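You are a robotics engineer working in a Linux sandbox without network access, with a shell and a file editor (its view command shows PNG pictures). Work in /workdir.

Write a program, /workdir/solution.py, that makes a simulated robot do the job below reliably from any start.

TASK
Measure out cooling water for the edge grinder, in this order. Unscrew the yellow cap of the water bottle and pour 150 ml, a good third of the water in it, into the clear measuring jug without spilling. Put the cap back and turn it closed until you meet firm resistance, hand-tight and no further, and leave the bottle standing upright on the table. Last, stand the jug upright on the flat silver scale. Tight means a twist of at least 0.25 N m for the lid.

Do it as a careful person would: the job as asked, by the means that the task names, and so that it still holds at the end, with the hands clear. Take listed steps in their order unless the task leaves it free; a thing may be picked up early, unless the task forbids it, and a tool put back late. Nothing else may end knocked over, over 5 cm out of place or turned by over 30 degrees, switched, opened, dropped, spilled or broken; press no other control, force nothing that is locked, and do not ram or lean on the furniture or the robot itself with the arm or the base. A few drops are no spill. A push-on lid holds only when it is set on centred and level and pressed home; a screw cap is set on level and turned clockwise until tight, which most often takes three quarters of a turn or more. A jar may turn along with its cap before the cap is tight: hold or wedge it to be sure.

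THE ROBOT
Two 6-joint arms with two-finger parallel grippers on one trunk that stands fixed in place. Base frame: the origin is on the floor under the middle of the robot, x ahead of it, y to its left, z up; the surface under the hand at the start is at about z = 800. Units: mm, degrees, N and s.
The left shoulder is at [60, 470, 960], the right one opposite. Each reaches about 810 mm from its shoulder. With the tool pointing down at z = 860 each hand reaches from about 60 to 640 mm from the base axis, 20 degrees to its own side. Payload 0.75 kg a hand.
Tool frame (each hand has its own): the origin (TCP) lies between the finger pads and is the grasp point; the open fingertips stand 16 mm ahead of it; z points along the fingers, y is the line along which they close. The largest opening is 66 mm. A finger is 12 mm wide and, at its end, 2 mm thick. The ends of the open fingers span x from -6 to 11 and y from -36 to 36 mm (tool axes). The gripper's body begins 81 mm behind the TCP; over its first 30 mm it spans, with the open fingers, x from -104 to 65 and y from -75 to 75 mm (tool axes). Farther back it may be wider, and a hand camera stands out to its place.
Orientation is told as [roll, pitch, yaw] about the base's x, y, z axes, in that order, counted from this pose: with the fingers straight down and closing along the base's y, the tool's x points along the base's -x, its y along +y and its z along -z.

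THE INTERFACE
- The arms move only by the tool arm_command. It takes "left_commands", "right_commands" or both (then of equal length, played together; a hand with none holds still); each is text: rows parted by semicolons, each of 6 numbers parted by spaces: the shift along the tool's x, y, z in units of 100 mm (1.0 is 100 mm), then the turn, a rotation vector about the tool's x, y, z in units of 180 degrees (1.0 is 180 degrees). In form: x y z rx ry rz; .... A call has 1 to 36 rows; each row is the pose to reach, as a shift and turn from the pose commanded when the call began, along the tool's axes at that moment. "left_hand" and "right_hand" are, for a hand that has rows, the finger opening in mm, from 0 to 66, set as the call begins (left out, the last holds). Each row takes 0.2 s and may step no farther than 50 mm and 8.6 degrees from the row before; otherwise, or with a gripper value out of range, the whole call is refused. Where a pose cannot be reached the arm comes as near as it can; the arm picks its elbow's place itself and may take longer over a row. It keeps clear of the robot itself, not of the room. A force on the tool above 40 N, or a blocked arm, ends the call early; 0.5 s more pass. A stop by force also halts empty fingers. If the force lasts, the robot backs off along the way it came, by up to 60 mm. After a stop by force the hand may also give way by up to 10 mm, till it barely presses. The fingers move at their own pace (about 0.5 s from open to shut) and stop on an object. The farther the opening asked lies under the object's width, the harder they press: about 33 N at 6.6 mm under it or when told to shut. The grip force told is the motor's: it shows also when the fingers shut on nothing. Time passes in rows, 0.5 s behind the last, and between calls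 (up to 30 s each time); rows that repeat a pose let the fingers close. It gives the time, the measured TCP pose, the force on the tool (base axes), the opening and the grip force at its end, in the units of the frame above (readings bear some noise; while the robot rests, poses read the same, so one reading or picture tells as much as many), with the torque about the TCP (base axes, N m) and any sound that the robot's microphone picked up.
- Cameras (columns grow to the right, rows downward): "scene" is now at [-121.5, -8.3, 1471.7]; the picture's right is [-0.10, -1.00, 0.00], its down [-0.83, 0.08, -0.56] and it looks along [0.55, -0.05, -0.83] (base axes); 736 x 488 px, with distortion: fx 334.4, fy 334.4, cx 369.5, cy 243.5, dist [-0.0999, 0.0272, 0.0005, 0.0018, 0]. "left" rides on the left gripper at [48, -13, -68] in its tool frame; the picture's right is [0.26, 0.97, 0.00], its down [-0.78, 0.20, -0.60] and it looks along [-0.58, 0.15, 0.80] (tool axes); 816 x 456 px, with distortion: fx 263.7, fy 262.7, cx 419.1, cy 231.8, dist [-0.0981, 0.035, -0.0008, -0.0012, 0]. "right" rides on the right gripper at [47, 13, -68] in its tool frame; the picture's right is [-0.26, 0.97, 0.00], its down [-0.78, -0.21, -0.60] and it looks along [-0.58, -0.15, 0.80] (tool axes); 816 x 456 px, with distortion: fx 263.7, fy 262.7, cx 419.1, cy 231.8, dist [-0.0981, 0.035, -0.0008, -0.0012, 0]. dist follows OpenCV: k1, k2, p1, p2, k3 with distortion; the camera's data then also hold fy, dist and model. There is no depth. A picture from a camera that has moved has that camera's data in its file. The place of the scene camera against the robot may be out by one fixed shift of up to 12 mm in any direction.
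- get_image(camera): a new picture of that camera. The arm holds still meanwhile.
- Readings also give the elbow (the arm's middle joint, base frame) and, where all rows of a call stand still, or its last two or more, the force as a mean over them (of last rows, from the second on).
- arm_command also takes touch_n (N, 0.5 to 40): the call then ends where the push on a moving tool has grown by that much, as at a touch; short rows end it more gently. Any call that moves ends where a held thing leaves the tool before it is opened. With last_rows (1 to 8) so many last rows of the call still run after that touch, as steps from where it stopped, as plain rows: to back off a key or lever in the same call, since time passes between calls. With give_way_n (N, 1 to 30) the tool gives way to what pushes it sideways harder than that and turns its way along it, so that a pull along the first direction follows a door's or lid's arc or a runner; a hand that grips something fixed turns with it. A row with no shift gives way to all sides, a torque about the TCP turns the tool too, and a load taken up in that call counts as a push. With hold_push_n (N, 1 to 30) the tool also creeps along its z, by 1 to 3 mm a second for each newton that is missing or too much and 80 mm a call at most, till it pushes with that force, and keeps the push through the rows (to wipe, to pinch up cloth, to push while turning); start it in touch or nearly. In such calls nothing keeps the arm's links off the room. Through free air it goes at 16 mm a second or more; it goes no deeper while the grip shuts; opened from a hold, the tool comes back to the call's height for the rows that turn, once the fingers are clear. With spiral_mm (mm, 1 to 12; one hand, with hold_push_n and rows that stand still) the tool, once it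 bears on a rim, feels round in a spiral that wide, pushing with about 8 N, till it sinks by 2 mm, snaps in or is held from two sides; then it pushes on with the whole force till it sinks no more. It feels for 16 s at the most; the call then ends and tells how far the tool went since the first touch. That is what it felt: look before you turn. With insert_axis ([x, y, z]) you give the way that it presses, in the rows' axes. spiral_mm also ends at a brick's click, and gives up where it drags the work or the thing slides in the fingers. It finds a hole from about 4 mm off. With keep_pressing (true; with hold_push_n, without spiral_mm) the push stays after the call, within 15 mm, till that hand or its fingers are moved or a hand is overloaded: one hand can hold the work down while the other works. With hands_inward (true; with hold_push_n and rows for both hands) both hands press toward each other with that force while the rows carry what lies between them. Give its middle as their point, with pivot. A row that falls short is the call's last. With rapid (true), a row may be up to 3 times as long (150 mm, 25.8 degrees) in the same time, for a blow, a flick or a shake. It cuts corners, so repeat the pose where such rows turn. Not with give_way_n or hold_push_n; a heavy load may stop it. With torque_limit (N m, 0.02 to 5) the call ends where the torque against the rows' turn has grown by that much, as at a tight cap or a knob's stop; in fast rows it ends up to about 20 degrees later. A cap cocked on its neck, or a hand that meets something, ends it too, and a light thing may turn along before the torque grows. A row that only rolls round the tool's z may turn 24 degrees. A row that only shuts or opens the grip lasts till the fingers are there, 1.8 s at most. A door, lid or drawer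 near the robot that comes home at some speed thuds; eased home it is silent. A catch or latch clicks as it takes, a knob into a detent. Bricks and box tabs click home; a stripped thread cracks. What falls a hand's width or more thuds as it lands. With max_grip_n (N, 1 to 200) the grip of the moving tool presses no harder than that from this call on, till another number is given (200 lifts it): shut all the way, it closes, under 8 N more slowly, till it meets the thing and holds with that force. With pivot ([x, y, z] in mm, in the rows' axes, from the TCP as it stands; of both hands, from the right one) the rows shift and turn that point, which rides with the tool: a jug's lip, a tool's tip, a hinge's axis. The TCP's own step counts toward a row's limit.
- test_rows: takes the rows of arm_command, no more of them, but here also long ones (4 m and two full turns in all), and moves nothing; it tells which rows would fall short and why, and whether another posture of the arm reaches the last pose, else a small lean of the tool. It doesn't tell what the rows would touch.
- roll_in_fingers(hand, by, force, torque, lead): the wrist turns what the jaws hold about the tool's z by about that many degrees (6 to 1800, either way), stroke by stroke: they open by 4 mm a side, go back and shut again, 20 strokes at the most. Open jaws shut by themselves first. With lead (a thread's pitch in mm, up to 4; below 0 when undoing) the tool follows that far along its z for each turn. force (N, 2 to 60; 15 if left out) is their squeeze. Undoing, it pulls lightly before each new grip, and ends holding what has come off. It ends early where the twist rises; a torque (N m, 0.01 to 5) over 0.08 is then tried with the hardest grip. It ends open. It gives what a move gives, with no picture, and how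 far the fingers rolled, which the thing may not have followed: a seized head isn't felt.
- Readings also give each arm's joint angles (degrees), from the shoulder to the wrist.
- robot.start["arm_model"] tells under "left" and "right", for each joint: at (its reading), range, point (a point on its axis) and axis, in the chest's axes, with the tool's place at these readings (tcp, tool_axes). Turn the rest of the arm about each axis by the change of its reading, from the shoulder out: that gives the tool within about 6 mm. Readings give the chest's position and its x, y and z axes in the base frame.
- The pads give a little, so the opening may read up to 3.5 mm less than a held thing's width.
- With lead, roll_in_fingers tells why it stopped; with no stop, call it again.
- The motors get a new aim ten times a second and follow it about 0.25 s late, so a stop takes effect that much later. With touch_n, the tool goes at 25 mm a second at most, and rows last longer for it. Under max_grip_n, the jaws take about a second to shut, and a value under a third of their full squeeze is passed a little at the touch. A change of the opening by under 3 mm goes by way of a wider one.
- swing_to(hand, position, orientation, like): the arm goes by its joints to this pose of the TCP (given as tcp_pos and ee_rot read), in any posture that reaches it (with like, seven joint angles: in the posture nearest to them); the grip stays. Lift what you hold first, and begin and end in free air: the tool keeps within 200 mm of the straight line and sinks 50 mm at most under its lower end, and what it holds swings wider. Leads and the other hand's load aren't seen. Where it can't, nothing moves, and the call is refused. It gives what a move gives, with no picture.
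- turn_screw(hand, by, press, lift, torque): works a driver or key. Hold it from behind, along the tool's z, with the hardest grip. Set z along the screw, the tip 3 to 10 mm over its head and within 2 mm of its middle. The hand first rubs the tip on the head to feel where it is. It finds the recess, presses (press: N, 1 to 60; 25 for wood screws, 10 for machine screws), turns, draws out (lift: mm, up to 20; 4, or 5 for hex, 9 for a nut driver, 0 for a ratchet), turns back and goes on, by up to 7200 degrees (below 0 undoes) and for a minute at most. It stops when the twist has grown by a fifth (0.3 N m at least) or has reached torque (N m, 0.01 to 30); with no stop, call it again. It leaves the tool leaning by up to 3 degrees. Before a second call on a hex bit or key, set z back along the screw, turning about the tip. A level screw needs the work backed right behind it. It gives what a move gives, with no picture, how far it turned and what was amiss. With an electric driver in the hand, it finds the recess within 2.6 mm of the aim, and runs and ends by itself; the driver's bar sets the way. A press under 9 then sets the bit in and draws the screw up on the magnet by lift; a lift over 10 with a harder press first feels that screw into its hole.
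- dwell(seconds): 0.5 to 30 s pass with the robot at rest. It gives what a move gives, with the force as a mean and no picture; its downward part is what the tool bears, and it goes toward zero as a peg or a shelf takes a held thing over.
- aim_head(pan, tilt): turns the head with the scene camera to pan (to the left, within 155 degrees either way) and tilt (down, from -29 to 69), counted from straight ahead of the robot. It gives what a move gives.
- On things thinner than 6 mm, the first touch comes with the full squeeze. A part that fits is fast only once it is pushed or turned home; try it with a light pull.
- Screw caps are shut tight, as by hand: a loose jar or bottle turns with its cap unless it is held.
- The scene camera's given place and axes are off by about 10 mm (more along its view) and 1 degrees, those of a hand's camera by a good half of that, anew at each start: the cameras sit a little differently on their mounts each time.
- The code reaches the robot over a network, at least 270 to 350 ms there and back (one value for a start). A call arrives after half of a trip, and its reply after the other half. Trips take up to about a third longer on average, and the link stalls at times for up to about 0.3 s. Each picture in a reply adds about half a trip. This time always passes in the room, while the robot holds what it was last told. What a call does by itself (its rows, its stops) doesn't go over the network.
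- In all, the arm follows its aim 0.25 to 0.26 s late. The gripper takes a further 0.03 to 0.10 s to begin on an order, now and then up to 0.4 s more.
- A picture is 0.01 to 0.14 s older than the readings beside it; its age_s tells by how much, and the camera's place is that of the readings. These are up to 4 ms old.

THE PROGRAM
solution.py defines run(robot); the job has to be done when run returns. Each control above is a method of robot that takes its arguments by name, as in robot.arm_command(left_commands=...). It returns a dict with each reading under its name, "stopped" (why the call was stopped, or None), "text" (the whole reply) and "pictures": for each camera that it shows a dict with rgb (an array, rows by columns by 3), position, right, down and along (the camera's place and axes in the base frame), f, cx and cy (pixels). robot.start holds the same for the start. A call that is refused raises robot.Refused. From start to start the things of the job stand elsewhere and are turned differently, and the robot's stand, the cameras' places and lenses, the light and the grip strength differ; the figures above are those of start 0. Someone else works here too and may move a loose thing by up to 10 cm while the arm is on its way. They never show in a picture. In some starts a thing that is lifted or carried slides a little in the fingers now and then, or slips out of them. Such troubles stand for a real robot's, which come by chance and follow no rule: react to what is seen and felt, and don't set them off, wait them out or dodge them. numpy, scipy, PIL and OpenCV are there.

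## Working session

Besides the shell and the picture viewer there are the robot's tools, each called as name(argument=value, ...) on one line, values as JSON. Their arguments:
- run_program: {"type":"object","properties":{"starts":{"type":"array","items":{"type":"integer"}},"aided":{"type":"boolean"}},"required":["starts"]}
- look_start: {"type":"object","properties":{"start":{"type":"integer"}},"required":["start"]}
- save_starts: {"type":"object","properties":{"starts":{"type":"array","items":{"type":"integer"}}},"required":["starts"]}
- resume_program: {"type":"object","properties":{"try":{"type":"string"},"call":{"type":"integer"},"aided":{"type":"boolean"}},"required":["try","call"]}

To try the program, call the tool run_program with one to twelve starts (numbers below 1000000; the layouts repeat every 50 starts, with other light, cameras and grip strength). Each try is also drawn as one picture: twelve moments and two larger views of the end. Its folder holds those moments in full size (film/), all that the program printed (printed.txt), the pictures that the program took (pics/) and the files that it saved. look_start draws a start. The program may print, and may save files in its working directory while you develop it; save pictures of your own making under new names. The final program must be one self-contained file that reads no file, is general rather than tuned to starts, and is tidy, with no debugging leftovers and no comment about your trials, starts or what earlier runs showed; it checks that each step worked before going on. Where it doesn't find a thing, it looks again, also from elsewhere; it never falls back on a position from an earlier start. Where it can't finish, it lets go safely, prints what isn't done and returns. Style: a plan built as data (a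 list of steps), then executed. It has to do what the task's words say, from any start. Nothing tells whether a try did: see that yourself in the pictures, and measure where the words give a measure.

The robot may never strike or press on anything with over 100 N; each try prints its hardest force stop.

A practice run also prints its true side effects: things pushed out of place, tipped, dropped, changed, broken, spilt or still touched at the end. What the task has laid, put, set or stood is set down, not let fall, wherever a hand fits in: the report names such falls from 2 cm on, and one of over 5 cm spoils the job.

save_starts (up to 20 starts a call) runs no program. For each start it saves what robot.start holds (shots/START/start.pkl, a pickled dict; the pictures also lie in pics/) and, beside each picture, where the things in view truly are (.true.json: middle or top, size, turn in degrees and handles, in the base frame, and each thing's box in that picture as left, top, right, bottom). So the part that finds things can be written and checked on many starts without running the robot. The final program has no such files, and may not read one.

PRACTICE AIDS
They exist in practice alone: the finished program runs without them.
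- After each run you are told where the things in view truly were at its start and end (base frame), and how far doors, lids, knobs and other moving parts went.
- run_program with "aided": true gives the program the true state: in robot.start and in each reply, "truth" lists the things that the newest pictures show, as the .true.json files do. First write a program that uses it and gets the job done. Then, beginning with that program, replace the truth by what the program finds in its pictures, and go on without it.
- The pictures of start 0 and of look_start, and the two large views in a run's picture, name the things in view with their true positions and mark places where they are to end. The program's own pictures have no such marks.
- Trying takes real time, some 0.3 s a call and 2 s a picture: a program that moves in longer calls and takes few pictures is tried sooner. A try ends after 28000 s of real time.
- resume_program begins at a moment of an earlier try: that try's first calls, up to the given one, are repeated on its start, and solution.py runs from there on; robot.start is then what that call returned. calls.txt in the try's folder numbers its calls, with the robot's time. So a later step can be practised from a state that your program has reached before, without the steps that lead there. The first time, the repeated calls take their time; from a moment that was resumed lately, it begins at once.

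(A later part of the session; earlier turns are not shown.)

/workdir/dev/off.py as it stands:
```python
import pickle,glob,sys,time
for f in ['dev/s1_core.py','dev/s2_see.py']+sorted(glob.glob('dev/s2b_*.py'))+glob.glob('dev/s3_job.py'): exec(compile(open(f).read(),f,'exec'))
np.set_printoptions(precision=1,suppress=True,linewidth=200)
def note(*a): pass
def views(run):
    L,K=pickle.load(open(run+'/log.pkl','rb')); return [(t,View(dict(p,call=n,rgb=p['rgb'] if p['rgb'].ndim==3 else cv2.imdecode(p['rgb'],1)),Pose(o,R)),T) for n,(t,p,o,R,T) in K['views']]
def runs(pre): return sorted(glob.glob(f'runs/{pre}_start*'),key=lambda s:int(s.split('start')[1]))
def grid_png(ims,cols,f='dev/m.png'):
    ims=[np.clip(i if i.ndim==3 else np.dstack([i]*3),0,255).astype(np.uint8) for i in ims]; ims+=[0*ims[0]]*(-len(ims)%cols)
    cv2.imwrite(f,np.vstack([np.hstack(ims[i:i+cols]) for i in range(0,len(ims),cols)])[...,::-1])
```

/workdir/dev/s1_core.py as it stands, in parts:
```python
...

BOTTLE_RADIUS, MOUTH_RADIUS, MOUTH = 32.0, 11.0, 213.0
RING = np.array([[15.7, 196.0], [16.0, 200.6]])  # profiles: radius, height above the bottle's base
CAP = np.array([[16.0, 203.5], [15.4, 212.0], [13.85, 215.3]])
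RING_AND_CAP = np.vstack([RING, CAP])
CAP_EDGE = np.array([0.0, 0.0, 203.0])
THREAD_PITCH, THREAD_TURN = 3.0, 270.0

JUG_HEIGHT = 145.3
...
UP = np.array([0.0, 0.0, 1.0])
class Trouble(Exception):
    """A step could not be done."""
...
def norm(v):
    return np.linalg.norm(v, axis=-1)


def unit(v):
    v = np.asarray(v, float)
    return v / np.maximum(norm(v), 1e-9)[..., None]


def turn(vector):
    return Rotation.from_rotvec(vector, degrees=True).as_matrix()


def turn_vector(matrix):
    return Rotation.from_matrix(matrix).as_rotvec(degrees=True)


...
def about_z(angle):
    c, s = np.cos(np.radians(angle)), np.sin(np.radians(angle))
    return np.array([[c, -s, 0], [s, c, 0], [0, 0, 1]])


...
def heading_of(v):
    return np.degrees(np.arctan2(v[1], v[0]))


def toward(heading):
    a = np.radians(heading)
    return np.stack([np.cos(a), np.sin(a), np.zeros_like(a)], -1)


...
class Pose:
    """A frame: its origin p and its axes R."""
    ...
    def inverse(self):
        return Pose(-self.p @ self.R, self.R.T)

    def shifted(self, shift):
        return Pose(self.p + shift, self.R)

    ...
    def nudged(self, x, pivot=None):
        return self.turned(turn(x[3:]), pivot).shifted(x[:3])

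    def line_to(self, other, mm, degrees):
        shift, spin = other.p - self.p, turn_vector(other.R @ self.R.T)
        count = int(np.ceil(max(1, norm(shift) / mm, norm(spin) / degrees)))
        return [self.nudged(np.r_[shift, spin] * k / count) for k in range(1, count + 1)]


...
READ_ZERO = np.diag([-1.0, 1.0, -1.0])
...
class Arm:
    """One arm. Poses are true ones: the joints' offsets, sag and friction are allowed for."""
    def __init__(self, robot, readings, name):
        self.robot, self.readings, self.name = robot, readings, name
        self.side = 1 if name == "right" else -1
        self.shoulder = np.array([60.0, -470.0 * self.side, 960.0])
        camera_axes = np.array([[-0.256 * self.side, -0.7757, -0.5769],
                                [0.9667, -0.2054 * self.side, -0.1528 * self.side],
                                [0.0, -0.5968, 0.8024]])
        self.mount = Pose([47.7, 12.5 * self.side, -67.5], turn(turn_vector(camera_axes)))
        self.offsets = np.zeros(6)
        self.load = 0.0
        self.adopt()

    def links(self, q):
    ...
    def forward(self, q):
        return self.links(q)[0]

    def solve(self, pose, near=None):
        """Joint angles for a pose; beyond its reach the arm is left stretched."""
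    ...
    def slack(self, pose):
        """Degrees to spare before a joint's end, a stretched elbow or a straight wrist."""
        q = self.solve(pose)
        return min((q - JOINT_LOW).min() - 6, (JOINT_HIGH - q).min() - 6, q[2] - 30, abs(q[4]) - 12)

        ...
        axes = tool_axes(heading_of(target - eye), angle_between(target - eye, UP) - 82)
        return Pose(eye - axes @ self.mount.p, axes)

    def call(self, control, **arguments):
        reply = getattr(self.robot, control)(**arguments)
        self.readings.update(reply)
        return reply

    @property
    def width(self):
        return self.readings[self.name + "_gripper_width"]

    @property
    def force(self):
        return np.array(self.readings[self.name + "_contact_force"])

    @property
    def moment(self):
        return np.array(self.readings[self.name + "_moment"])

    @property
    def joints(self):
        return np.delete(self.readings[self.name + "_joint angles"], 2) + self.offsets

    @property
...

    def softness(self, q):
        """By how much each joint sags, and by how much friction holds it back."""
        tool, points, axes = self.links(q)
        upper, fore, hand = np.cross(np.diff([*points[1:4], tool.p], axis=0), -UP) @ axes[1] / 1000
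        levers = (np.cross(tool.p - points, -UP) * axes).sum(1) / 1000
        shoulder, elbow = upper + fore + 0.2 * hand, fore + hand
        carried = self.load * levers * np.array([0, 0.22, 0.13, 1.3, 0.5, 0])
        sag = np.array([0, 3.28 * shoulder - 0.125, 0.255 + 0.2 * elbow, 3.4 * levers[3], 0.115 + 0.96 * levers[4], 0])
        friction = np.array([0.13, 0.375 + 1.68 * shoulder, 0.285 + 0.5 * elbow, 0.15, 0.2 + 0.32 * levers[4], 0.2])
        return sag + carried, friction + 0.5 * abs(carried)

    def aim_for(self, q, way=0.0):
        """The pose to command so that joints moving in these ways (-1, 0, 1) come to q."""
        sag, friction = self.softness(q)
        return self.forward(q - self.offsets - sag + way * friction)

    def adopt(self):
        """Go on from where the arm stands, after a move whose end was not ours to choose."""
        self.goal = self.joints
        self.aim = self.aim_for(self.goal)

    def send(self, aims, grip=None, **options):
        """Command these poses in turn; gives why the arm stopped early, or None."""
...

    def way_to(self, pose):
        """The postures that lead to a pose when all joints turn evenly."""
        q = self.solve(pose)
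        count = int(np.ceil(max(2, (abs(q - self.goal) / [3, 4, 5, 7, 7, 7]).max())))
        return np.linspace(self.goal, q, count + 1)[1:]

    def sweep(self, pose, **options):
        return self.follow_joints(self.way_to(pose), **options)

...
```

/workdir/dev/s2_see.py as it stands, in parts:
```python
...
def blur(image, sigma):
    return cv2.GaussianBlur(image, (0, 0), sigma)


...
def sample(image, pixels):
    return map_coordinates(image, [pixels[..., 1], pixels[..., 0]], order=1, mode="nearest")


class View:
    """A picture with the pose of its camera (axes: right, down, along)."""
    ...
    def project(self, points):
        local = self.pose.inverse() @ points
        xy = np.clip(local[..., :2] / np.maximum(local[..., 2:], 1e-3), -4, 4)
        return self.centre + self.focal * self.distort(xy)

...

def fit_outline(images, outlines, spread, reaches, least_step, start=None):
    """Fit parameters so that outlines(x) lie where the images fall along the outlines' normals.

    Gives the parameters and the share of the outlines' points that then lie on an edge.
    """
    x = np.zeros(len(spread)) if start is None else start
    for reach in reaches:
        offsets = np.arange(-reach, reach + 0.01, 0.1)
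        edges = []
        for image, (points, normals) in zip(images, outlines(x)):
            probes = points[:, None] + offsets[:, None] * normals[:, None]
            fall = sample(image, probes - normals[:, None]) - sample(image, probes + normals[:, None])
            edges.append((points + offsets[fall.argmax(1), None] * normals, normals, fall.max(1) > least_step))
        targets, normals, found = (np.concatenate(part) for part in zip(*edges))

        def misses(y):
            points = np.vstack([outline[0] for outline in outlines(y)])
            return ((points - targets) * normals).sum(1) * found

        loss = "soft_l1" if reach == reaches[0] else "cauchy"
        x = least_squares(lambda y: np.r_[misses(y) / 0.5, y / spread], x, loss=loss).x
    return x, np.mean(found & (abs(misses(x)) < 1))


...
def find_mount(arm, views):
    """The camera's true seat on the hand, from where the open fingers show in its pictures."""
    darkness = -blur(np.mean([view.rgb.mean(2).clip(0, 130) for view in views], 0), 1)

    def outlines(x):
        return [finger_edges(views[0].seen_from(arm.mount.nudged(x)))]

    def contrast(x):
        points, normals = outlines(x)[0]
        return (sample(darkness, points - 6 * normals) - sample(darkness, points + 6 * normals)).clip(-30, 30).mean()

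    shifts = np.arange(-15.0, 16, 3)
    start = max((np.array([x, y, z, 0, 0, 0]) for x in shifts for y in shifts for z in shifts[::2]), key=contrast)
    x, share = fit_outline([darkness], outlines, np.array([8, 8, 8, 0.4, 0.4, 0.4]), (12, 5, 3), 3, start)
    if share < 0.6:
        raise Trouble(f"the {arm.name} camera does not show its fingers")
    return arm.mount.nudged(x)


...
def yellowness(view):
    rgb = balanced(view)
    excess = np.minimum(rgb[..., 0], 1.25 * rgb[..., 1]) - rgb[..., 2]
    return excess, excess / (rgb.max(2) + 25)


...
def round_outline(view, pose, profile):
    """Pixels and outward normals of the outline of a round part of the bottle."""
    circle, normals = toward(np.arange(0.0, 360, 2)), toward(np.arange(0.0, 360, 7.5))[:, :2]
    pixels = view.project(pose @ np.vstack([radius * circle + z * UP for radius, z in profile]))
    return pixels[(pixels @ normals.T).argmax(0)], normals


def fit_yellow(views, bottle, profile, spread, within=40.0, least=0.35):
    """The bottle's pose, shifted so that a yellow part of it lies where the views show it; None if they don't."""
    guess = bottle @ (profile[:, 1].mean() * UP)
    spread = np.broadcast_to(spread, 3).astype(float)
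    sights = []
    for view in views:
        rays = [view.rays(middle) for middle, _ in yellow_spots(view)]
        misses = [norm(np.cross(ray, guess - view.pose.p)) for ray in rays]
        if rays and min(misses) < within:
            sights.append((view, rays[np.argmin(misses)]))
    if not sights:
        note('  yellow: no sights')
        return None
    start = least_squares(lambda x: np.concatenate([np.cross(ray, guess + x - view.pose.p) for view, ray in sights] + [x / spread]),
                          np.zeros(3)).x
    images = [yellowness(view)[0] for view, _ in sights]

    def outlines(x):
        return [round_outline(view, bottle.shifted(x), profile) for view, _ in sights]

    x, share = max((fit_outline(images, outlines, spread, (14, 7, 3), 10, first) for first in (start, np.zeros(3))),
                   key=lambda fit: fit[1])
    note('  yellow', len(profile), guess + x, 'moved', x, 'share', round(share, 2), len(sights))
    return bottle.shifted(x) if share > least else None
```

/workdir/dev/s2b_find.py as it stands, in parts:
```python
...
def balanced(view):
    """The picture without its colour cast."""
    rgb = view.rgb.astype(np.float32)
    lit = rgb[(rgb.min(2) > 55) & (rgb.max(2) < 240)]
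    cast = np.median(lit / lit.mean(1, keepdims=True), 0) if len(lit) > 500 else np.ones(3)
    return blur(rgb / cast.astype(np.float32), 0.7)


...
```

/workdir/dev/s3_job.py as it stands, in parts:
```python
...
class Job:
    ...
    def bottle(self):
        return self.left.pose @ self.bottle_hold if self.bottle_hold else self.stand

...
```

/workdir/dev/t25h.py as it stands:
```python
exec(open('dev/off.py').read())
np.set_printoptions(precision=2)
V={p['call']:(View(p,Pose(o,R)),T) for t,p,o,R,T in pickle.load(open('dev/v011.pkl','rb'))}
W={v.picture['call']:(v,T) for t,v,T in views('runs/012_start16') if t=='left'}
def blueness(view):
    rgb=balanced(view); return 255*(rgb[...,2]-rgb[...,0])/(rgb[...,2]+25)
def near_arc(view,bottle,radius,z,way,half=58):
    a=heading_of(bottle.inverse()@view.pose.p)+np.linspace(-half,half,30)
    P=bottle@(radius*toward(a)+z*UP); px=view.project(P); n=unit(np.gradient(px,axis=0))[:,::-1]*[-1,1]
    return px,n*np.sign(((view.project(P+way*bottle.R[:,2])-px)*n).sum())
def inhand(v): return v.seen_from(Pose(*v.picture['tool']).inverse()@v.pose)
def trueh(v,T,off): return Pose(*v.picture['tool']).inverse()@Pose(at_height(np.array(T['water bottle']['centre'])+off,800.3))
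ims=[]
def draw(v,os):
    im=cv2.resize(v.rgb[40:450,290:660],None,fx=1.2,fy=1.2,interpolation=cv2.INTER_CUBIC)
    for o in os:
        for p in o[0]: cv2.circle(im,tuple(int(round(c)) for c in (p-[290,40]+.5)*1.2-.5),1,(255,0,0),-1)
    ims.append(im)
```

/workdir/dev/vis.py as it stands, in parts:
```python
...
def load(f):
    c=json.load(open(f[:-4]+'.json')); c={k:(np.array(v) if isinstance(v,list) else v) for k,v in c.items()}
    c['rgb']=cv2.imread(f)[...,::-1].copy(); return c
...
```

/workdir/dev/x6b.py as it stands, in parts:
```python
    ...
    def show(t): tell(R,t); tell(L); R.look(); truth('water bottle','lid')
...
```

View /workdir/dev/m.png

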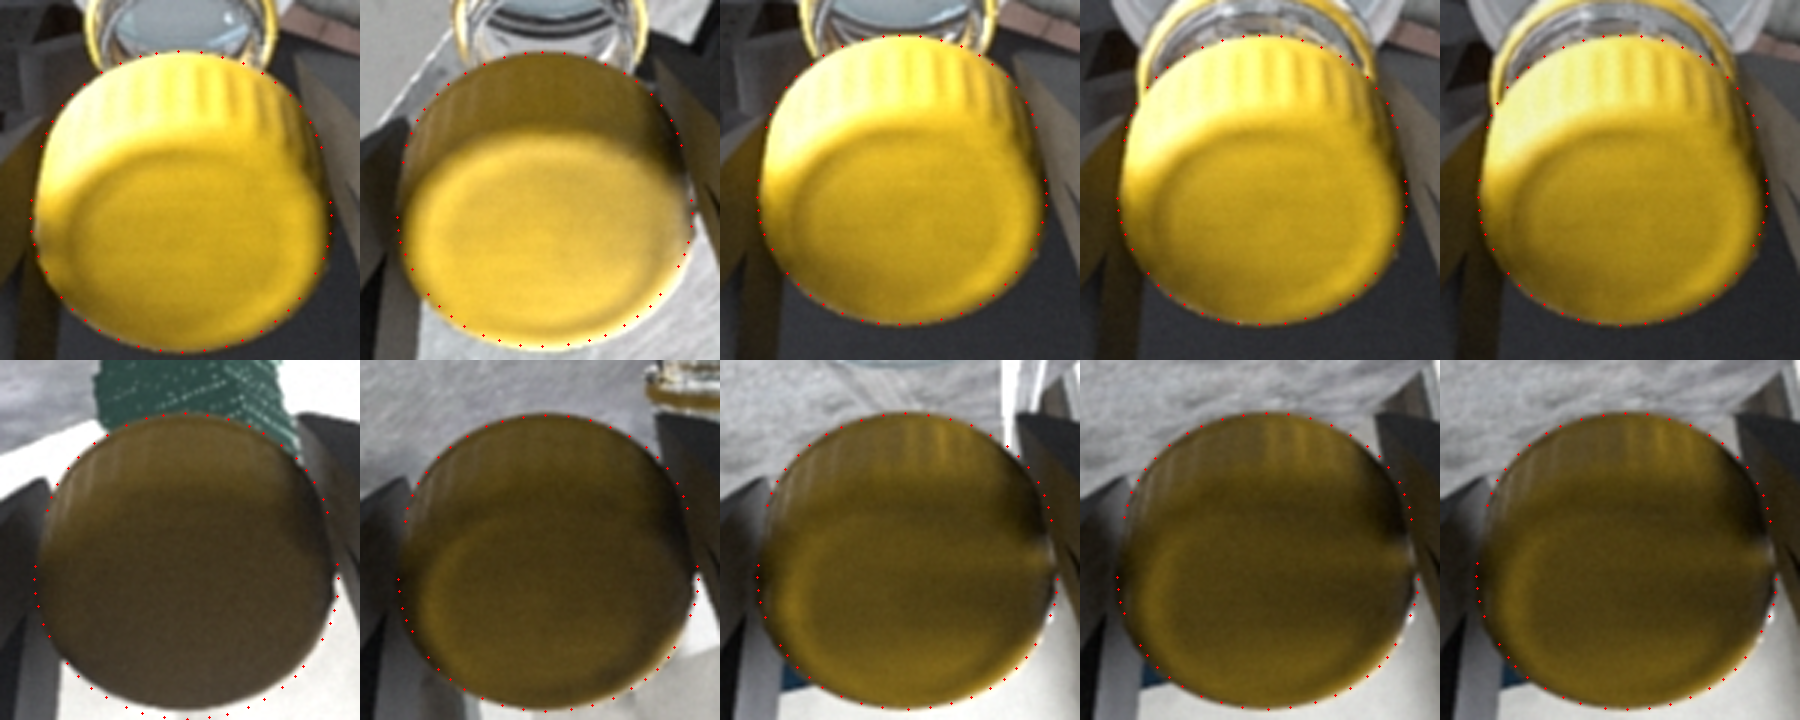

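```bash
cd /workdir; cp dev/s3_job.py dev/old_s3_v1.txt; python3 - <<'E'
s=open('dev/s1_core.py').read()
s=s.replace('''CAP_EDGE = np.array([0.0, 0.0, 203.0])
''','''CAP_EDGE = np.array([0.0, 0.0, 203.0])
LABEL_RADIUS, LABEL_FOOT, LABEL_TOP = 31.7, 64.5, 116.5
''').replace("BOTTLE_RADIUS, MOUTH_RADIUS, MOUTH = 32.0, 11.0, 213.0","MOUTH_RADIUS, MOUTH = 11.0, 213.0")
s=s.replace("q[2] - 30, abs(q[4]) - 12)","q[2] - 43, 78 - abs(q[3]), abs(q[4]) - 12)")
s=s.replace('''        self.load = 0.0
        self.adopt()
''','''        self.load = 0.0
        self.goal, self.aim = self.joints, self.pose
''')
i=s.index("    def adopt(self)"); j=s.index("    def way_to(")
s=s[:i]+'''    def send(self, aims, grip=None):
        """Command these poses in turn."""
        rows = []
        for aim in aims:
            rows += (rows[-1] if rows else self.aim).line_to(aim, 48, 8.3)
        opening = {} if grip is None else {self.name + "_hand": float(grip)}
        for first in range(0, len(rows), 36):
            part = rows[first:first + 36]
            steps = [self.aim.inverse() @ row for row in part]
            text = "; ".join(" ".join(f"{v:.5f}" for v in np.r_[s.p / 100, turn_vector(s.R) / 180]) for s in steps)
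            reply = self.call("arm_command", **{self.name + "_commands": text}, **opening)
            self.aim = part[-1]
            if reply["stopped"] or "out of reach" in reply["text"]:
                raise Trouble(f"the {self.name} arm was stopped ({reply['stopped'] or 'out of reach'})")

    def follow_joints(self, postures, grip=None):
        aims = []
        for before, q in zip([self.goal, *postures], postures):
            aims.append(self.aim_for(q, np.clip((q - before) / 0.04, -1, 1)))
        self.goal = postures[-1]
        self.send(aims + [aims[-1]] * 2 + [self.aim_for(self.goal)], grip)

    def follow(self, poses, grip=None):
        postures = [self.goal]
        for pose in poses:
            postures.append(self.solve(pose, postures[-1]))
        if any(abs(q[3]) > 110 or q[2] < 25 for q in postures[1:]):
            raise Trouble(f"the {self.name} arm cannot reach that far")
        self.follow_joints(postures[1:], grip)

    def move(self, *poses, mm=22.0, degrees=4.5, grip=None):
        """Go along straight lines through the poses, at most so far in each fifth of a second."""
        path = [self.target]
        for pose in poses:
            path += path[-1].line_to(pose, mm, degrees)
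        self.follow(path[1:], grip)

    def draw_back(self, distance, mm=8.0):
        self.move(self.target @ Pose([0, 0, -distance]), mm=mm)

'''+s[j:]
i=s.index("    def sweep(")
s=s[:i]+'''    def sweep(self, pose, grip=None):
        self.follow_joints(self.way_to(pose), grip)

    def screw(self, angle, pitch=0.0, degrees=8.0):
        """Roll about the tool's axis, and advance along it as a thread would."""
        angles = np.linspace(0, angle, int(abs(angle) / degrees) + 2)[1:]
        self.follow([self.target @ Pose([0, 0, pitch * a / 360], about_z(a)) for a in angles])

    def settle(self, pose, mm=0.8, degrees=0.4, tries=4):
        """Creep up to a pose until the readings show that the tool is there."""
        self.goal = self.solve(pose, self.goal)
        extra = way = np.zeros(6)
        for _ in range(tries):
            now = self.pose
            if norm(now.p - pose.p) < mm and norm(turn_vector(now.R @ pose.R.T)) < degrees:
                return
            error = self.goal - self.solve(now, self.goal)
            before, way = way, np.sign(error) * (abs(error) > [0.04, 0.06, 0.06, 0.12, 0.12, 0.1])
            extra = np.where(way * before > 0, extra + np.clip(error, -0.6, 0.6), 0)
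            self.send([self.aim_for(self.goal + extra, 0.85 * way)] * 3 + [self.aim_for(self.goal)])

    def swing(self, pose):
        """Go to a pose by the robot's own means, and so know anew what is commanded."""
        q = self.solve(pose)
        aim = self.aim_for(q)
        angles = Rotation.from_matrix(aim.R @ READ_ZERO).as_euler("xyz", degrees=True)
        reply = self.call("swing_to", hand=self.name, position=aim.p.tolist(), orientation=angles.tolist(),
                          like=np.insert(q, 2, 0).tolist())
        self.goal, self.aim = q, aim
        if reply["stopped"]:
            raise Trouble(f"the {self.name} arm was stopped ({reply['stopped']})")

    def grip(self, width):
        self.send([self.aim] * 4, width)

    def wait(self, seconds):
        self.call("dwell", seconds=seconds)

    def look(self):
        picture = self.robot.get_image(camera=self.name)["pictures"][self.name]
        return View(picture, self.pose @ self.mount)


'''
s=s.replace('''    def softness(self, q):''','''    @property
    def target(self):
        return self.forward(self.goal)

    @property
    def roll(self):
        return self.goal[5] - self.offsets[5]

    def softness(self, q):''')
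open('dev/s1_core.py','w').write(s)

s=open('dev/s2_see.py').read()
i=s.index('def fit_yellow')
s=s[:i]+'''def fit_yellow(views, bottle, profile, spread, least=0.35):
    """The bottle's pose, shifted so that a yellow part of it lies where the views show it; None if they don't."""
    spread = np.broadcast_to(spread, 3).astype(float)
    images = [yellowness(view)[0] for view in views]
    shown = np.s_[25:] if profile is RING else np.s_[:]  # the held cap hides the far half of the bare ring

    def outlines(x):
        return [[part[shown] for part in round_outline(view, bottle.shifted(x), profile)] for view in views]

    shifts = [np.arange(-2 * (limit // 2), limit + 0.01, 2) for limit in np.minimum(2 * spread, [10, 10, 4])]
    start = best_start(images, outlines, product(*shifts), 3)
    x, share = fit_outline(images, outlines, spread, (6, 3, 2), 10, start)
    note('  yellow', len(profile), bottle.p + x, 'moved', x, 'share', round(share, 2), len(views))
    return bottle.shifted(x) if share > least else None


# ---------------------------------------------------------------- the label

def label_edge(view, bottle, z, outward):
    """Pixels and outward normals of the near side of the label's lower (-1) or upper (1) edge."""
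    angles = heading_of(bottle.inverse() @ view.pose.p) + np.linspace(-55, 55, 30)
    points = bottle @ (LABEL_RADIUS * toward(angles) + z * UP)
    pixels = view.project(points)
    normals = unit(np.gradient(pixels, axis=0))[:, ::-1] * [-1, 1]
    return pixels, normals * np.sign(((view.project(points + outward * bottle.R[:, 2]) - pixels) * normals).sum())


def fit_label(view, bottle, pivot):
    """The held bottle's pose in the tool's frame, by the blue edges of its label; None if they don't show."""
    rgb = balanced(view)
    images = [255 * (rgb[..., 2] - rgb[..., 0]) / (blur(rgb[..., 2], 1) + 25)] * 2

    def outlines(x):
        return [label_edge(view, bottle.nudged(x, pivot), z, outward) for z, outward in ((LABEL_FOOT, -1), (LABEL_TOP, 1))]

    starts = product(np.arange(-15, 15.1, 1.5), range(-12, 13, 3), [0], [0], range(-12, 13, 3), [0])
    start = best_start(images, outlines, starts, 4)
    x, share = max((fit_outline(images, outlines, np.array([10, 1, 10, 0.01, 10, 2]), (12, 6, 3, 2), 8, first)
                    for first in (np.zeros(6), start)), key=lambda fit: fit[1])
    note('  label', x, 'share', round(share, 2))
    return bottle.nudged(x, pivot) if share > 0.5 else None


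'''
s=s.replace('''def fit_outline(images, outlines, spread, reaches, least_step, start=None):''','''def best_start(images, outlines, starts, reach):
    """Of several parameters, those at which the images fall the most across outlines(x)."""
    def contrast(x):
        return sum((sample(image, points - reach * normals) - sample(image, points + reach * normals)).clip(-30, 30).mean()
                   for image, (points, normals) in zip(softened, outlines(x)))

    softened = [blur(image, reach / 2) for image in images]
    return max(np.array(list(starts), float), key=contrast)


def fit_outline(images, outlines, spread, reaches, least_step, x):''').replace("    x = np.zeros(len(spread)) if start is None else start\n","")
s=s.replace('''    def contrast(x):
        points, normals = outlines(x)[0]
        return (sample(darkness, points - 6 * normals) - sample(darkness, points + 6 * normals)).clip(-30, 30).mean()

''','').replace('''    start = max((np.array([x, y, z, 0, 0, 0]) for x in shifts for y in shifts for z in shifts[::2]), key=contrast)
''','''    start = best_start([darkness], outlines, product(shifts, shifts, shifts[::2], [0], [0], [0]), 6)
''')
open('dev/s2_see.py','w').write(s)
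E
cat > dev/t27.py <<'E'
exec(open('dev/t25h.py').read())
def note(*a): print(*a)
for S,cs,off in((V,(34,100,113,156,158),[2,-4,0]),(W,(61,65),[-.5,-3,0])):
    h=trueh(*S[cs[0]],off)
    for c in cs: t=time.time(); fit_label(inhand(S[c][0]),h,h@[0,0,100])
print(time.time()-t)
b=Pose([269,-141,900])
for cs in((41,),(41,43)): t=time.time(); fit_yellow([V[c][0] for c in cs],b.shifted(-3*UP),RING_AND_CAP,[5,5,2])
print(time.time()-t)
for cs in((56,),(116,),(118,),(116,118),(123,),(125,)): fit_yellow([V[c][0] for c in cs],b,RING,[5,5,1])
for c in (56,116,118,123): fit_yellow([inhand(V[c][0])],Pose([0,0.45,213.],np.diag([1.,-1,-1])),CAP,[4,1,4])
for r in runs('010')[:10]:
    Q=views(r); a=Arm(None,pickle.load(open('shots/0/start.pkl','rb')),'left'); print(find_mount(a,[v for t,v,_ in Q if t=='left'][:4]).p,end=' ')
E
python3 dev/t27.py; grep -h "mount" runs/010_start1/printed.txt | head -2; grep -n "TRUE\|jug" runs/003_start9/printed.txt | cut -c1-200 | head -20
```

```text
  label [ 0.25  0.42 -0.62 -0.   -0.09 -0.43] share 0.78
  label [ 0.07  0.13 -0.55 -0.   -1.1   0.04] share 0.77
  label [ 0.38  0.33 -0.75  0.   -0.89 -0.41] share 0.87
  label [ 3.05 -0.77 -5.79 -0.   -4.34  0.54] share 0.47
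  label [ 3.2  -1.05 -5.88 -0.   -3.92  0.55] share 0.47
  label [-0.25  0.55  1.54  0.   -0.91 -0.43] share 0.8
  label [-0.03  0.41  1.44  0.   -0.82 -0.46] share 0.83
0.7314279079437256
  yellow 5 [ 266.97 -142.62  895.71] moved [-2.03 -1.62 -1.29] share 0.94 1
  yellow 5 [ 266.55 -142.87  897.17] moved [-2.45 -1.87  0.17] share 0.81 2
0.3981800079345703
  yellow 2 [ 265.87 -142.12  903.14] moved [-3.13 -1.12  3.14] share 1.0 1
  yellow 2 [ 268.05 -142.21  903.11] moved [-0.95 -1.21  3.11] share 1.0 1
  yellow 2 [ 268.97 -142.33  903.03] moved [-0.03 -1.33  3.03] share 1.0 1
  yellow 2 [ 268.62 -142.1   901.41] moved [-0.38 -1.1   1.41] share 0.83 2
  yellow 2 [ 268.2  -142.71  902.02] moved [-0.8  -1.71  2.02] share 0.78 1
  yellow 2 [ 267.69 -142.86  901.31] moved [-1.31 -1.86  1.31] share 0.87 1
  yellow 3 [  0.99   0.26 208.96] moved [ 0.99 -0.19 -4.04] share 0.85 1
  yellow 3 [  0.2    0.4  210.58] moved [ 0.2  -0.05 -2.42] share 0.65 1
  yellow 3 [  1.12   0.32 213.2 ] moved [ 1.12 -0.13  0.2 ] share 0.79 1
  yellow 3 [  1.03   0.34 213.25] moved [ 1.03 -0.11  0.25] share 0.77 1
[ 43.17 -15.2  -61.8 ] [ 52.91 -12.31 -79.82] [ 45.74  -7.63 -67.86] [ 45.05  -9.03 -75.38] [ 42.14 -12.41 -62.6 ] [ 40.77 -15.46 -65.02] [ 45.94 -10.73 -65.68] [ 50.38 -15.22 -75.68] [ 41.31 -13.11 -67.65] [ 54.85 -12.38 -80.59] 
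```

```bash
cd /workdir; python3 - <<'E'
s=open('dev/s2_see.py').read()
s=s.replace('''    angles = heading_of(bottle.inverse() @ view.pose.p) + np.linspace(-55, 55, 30)
''','''    eye = bottle.inverse() @ view.pose.p
    angles = heading_of(eye) + np.linspace(-0.9, 0.9, 30) * np.degrees(np.arccos(min(LABEL_RADIUS / norm(eye[:2]), 0.9)))
''')
open('dev/s2_see.py','w').write(s)
E
sed -i 's/\[16.0, 200.6\]/[16.2, 200.3]/; s/= 31.7, 64.5, 116.5/= 32.0, 64.5, 116.5/' dev/s1_core.py; sed -i '$d' dev/t27.py; sed -i '$d' dev/t27.py; python3 dev/t27.py | head -17; sed -i 's/= 32.0, 64.5, 116.5/= 32.0, 64.5, 117.5/' dev/s1_core.py;  python3 dev/t27.py | head -7; cut -c1-150 runs/003_start9/printed.txt | head -30
```

```text
  label [ 0.19  0.47 -0.24 -0.   -0.1  -0.34] share 0.8
  label [ 0.35  0.27 -0.41  0.   -0.85 -0.14] share 0.8
  label [-0.06  0.47 -0.23  0.   -1.35 -0.26] share 0.93
  label [ 3.94 -0.64 -6.2  -0.   -3.08  0.12] share 0.47
  label [ 4.04 -0.51 -6.85 -0.   -2.94  0.08] share 0.5
  label [-0.75  0.66  2.08  0.   -1.29 -0.32] share 0.8
  label [-0.43  0.5   1.94  0.   -1.1  -0.36] share 0.88
0.7428982257843018
  yellow 5 [ 266.99 -142.61  895.69] moved [-2.01 -1.61 -1.31] share 0.92 1
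  yellow 5 [ 266.61 -142.93  897.13] moved [-2.39 -1.93  0.13] share 0.82 2
0.38521337509155273
  yellow 2 [ 265.6  -142.16  901.96] moved [-3.4  -1.16  1.96] share 0.96 1
  yellow 2 [ 268.54 -141.85  900.87] moved [-0.46 -0.85  0.87] share 1.0 1
  yellow 2 [ 268.63 -142.46  901.27] moved [-0.37 -1.46  1.27] share 0.96 1
  yellow 2 [ 268.58 -142.08  901.45] moved [-0.42 -1.08  1.45] share 0.89 2
  yellow 2 [ 267.84 -142.85  900.71] moved [-1.16 -1.85  0.71] share 0.83 1
  yellow 2 [ 267.38 -143.    900.15] moved [-1.62 -2.    0.15] share 0.87 1
  label [ 0.89  0.59 -0.24 -0.    0.75 -0.69] share 0.78
  label [ 0.76  0.28 -0.25 -0.   -0.24 -0.28] share 0.8
  label [ 0.63  0.59 -0.21  0.   -0.46 -0.59] share 0.85
  label [ 3.98 -0.43 -6.4  -0.   -3.06  0.08] share 0.53
  label [ 4.14 -0.29 -6.79  0.   -2.76 -0.04] share 0.62
  label [ 0.14  0.77  2.04  0.   -0.36 -0.65] share 0.78
  label [-0.26  0.73  2.2   0.   -0.73 -0.54] share 0.83
 left t 7.1 pos [ 449.4  237.9 1072.5] err [-4.   2.2 -7.5] [0.9 1.1 0.2] q [30.9  5.8 82.4 -0.3 73.2  0.3] F [-13.8, 6.7, -6.9] [0.28, 0.27, 0.03] w 
 left t 9.4 pos [411.4 261.5 988. ] err [  0.9   0.2 -12. ] [1.  1.8 0. ] q [ 30.6  -8.1 120.5   0.3  32.7  -0.4] F [11.5, -8.8, 2.0] [0.26, 0.27, -0.
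 left t 11.5 pos [410.6 260.3 939.8] err [ 0.1 -1.  -0.2] [ 0.2  0.3 -0. ] q [ 30.9  -4.1 127.1  -0.2  20.3   0.2] F [1.9, -1.2, 7.6] [0.26, 0.31, -0.
 left t 13.6 pos [418.9 256.  898.2] err [-0.2 -0.2 -1.8] [0.2 0.5 0.3] q [ 30.9   2.4 137.3   1.7  -9.1  -1.4] F [3.8, -2.2, 7.5] [0.17, 0.36, 0.03] 
 left t 15.9 pos [444.6 240.2 918.3] err [-0.3 -0.6 -1.7] [0.1 0.4 0.2] q [ 31.    9.4 139.9   0.5 -38.9  -0.2] F [2.6, -3.0, 7.5] [0.19, 0.35, 0.08] 
 left t 18.1 pos [450.  236.9 908.7] err [-3.4  1.2 -6.3] [0.6 1.  0.1] q [ 31.   25.7 140.7   0.3 -75.   -0.1] F [-7.9, 3.8, 7.8] [0.15, 0.35, 0.02] 
 left t 29.9 pos [451.5 236.3 909.7] err [-1.9  0.6 -5.3] [0.4 0.8 0.1] q [ 30.9  25.8 140.3   0.2 -75.2  -0.1] F [-3.7, 1.3, 5.7] [0.04, 0.19, 0.07] 
 left t 40.7 pos [452.  236.2 909.5] err [-1.4  0.5 -5.5] [0.4 0.7 0.1] q [ 30.9  25.9 140.2   0.2 -75.3  -0.1] F [-1.6, 0.7, 3.5] [0.01, 0.11, 0.01] 
 left t 51.5 pos [452.3 236.1 909.2] err [-1.1  0.4 -5.8] [0.4 0.7 0.1] q [ 30.9  26.  140.1   0.2 -75.3  -0.1] F [-1.6, -0.2, 3.3] [-0.01, 0.06, 0.0]
 right t 55.3 pos [ 377.3  -96.6 1052.1] err [-0.8 -2.1 -7.9] [-1.1  0.7 -0.4] q [49.7 20.6 63.7 -0.2 87.   0.2] F [-13.2, -17.5, -9.4] [-0.09, 0.13, 
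 right t 57.5 pos [378.3 -94.5 979.6] err [  0.2  -0.  -20.4] [-2.2  1.7  0. ] q [49.8 15.9 85.9 -0.1 60.9  0. ] F [13.8, 17.1, 3.2] [-0.34, 0.33, -0.
 right t 59.7 pos [ 363.2 -112.2  921.2] err [ -1.9  -2.5 -18.8] [-2.1  1.4  0.3] q [ 49.8   8.5 114.1  -0.2  22.9  -0.2] F [10.6, 13.7, -1.5] [-0.4, 
 right t 61.8 pos [387.1 -84.  892.2] err [-3.9 -4.8 -7.8] [-1.1  1.  -0.1] q [ 49.7  17.2 108.3   0.   19.1   0. ] F [-11.3, -10.2, 2.5] [-0.4, 0.27,
 right t 64.5 pos [396.7 -72.  927.5] err [-0.7 -0.4 -2.5] [-0.5  0.3  0.2] q [ 49.7  16.9 123.7  -0.3 -29.9   0.1] F [2.7, 5.0, 6.9] [-0.31, 0.3, -0.
 right t 76.1 pos [395.7 -73.1 924.6] err [-1.7 -1.5 -5.4] [-0.8  0.5  0.3] q [ 49.7  17.  124.   -0.4 -30.1   0.1] F [-1.8, 0.4, 3.7] [-0.15, 0.17, -
 right t 87.0 pos [395.9 -73.4 923.8] err [-1.5 -1.8 -6.2] [-0.8  0.6  0.3] q [ 49.7  17.1 124.1  -0.5 -30.2   0.2] F [-0.6, -0.8, 2.8] [-0.06, 0.07, 
 right t 97.7 pos [395.7 -73.5 922.8] err [-1.7 -1.9 -7.2] [-0.9  0.6  0.3] q [ 49.7  17.2 124.1  -0.5 -30.2   0.2] F [-0.9, -0.7, 2.1] [-0.05, 0.02, 
```

```bash
cd /workdir; sed -i 's/= 32.0, 64.5, 117.5/= 32.0, 64.5, 117.0/' dev/s1_core.py; cat > dev/t28.py <<'E'
exec(open('dev/t25h.py').read())
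for r in sorted(glob.glob('runs/0*')):
    try: L=pickle.load(open(r+'/log.pkl','rb'))[0]; L[0]['state']
    except Exception: continue
    o=[]
    for n in('left','right'):
        a=np.array([(l['state'][n+'_joint angles'][3],norm(l['state'][n+'_contact_force'])) for l in L]); m=a[:,1]*.303*np.sin(np.radians(a[:,0]-11.2)/2)*(a[:,0]<75); o+=[a[m.argmax()].round(),m.max().round(1),a[a[:,1].argmax()].round()]
    print(r[5:],*o)
h=trueh(*V[34],[2,-4,0]); 
for c in (156,158):
    w=inhand(V[c][0]); b=fit_label(w,h,h@[0,0,100]) or h.nudged(np.array([4,-.4,-6.5,0,-3,0]),h@[0,0,100]); im=w.rgb.copy()
    for z,o in((LABEL_FOOT,-1),(LABEL_TOP,1)):
        for p in label_edge(w,b,z,o)[0]: cv2.circle(im,tuple(int(round(c)) for c in p),1,(255,0,0),-1)
    ims.append(im)
grid_png(ims,2)
E
python3 dev/t28.py
```

```text
007_start0 [21. 20.] 0.5 [21. 20.] [42. 23.] 1.9 [37. 26.]
008_start0 [100.   5.] 0.0 [100.   5.] [47. 27.] 2.5 [44. 29.]
009_start0 [100.   4.] 0.0 [100.   5.] [47. 26.] 2.4 [47. 26.]
010_start1 [24. 17.] 0.6 [24. 17.] [52. 16.] 1.7 [23. 20.]
010_start11 [23.  2.] 0.0 [90. 17.] [55. 19.] 2.2 [24. 24.]
010_start13 [21. 21.] 0.6 [21. 21.] [44. 17.] 1.4 [22. 23.]
010_start18 [23. 18.] 0.6 [23. 18.] [68.  8.] 1.2 [22. 18.]
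010_start2 [24. 18.] 0.6 [24. 18.] [36. 21.] 1.3 [24. 28.]
010_start3 [22. 16.] 0.5 [22. 16.] [47. 19.] 1.8 [47. 19.]
010_start5 [19. 21.] 0.4 [19. 21.] [40. 17.] 1.3 [40. 17.]
010_start6 [24. 21.] 0.7 [24. 21.] [70. 15.] 2.3 [23. 23.]
010_start7 [24. 21.] 0.7 [24. 21.] [72. 15.] 2.3 [38. 22.]
010_start9 [24. 21.] 0.7 [24. 21.] [31. 28.] 1.4 [31. 28.]
011_start0 [21.  4.] 0.1 [92. 20.] [72. 18.] 2.7 [72. 18.]
012_start16 [57. 19.] 2.2 [85. 22.] [58. 20.] 2.5 [32. 34.]
```

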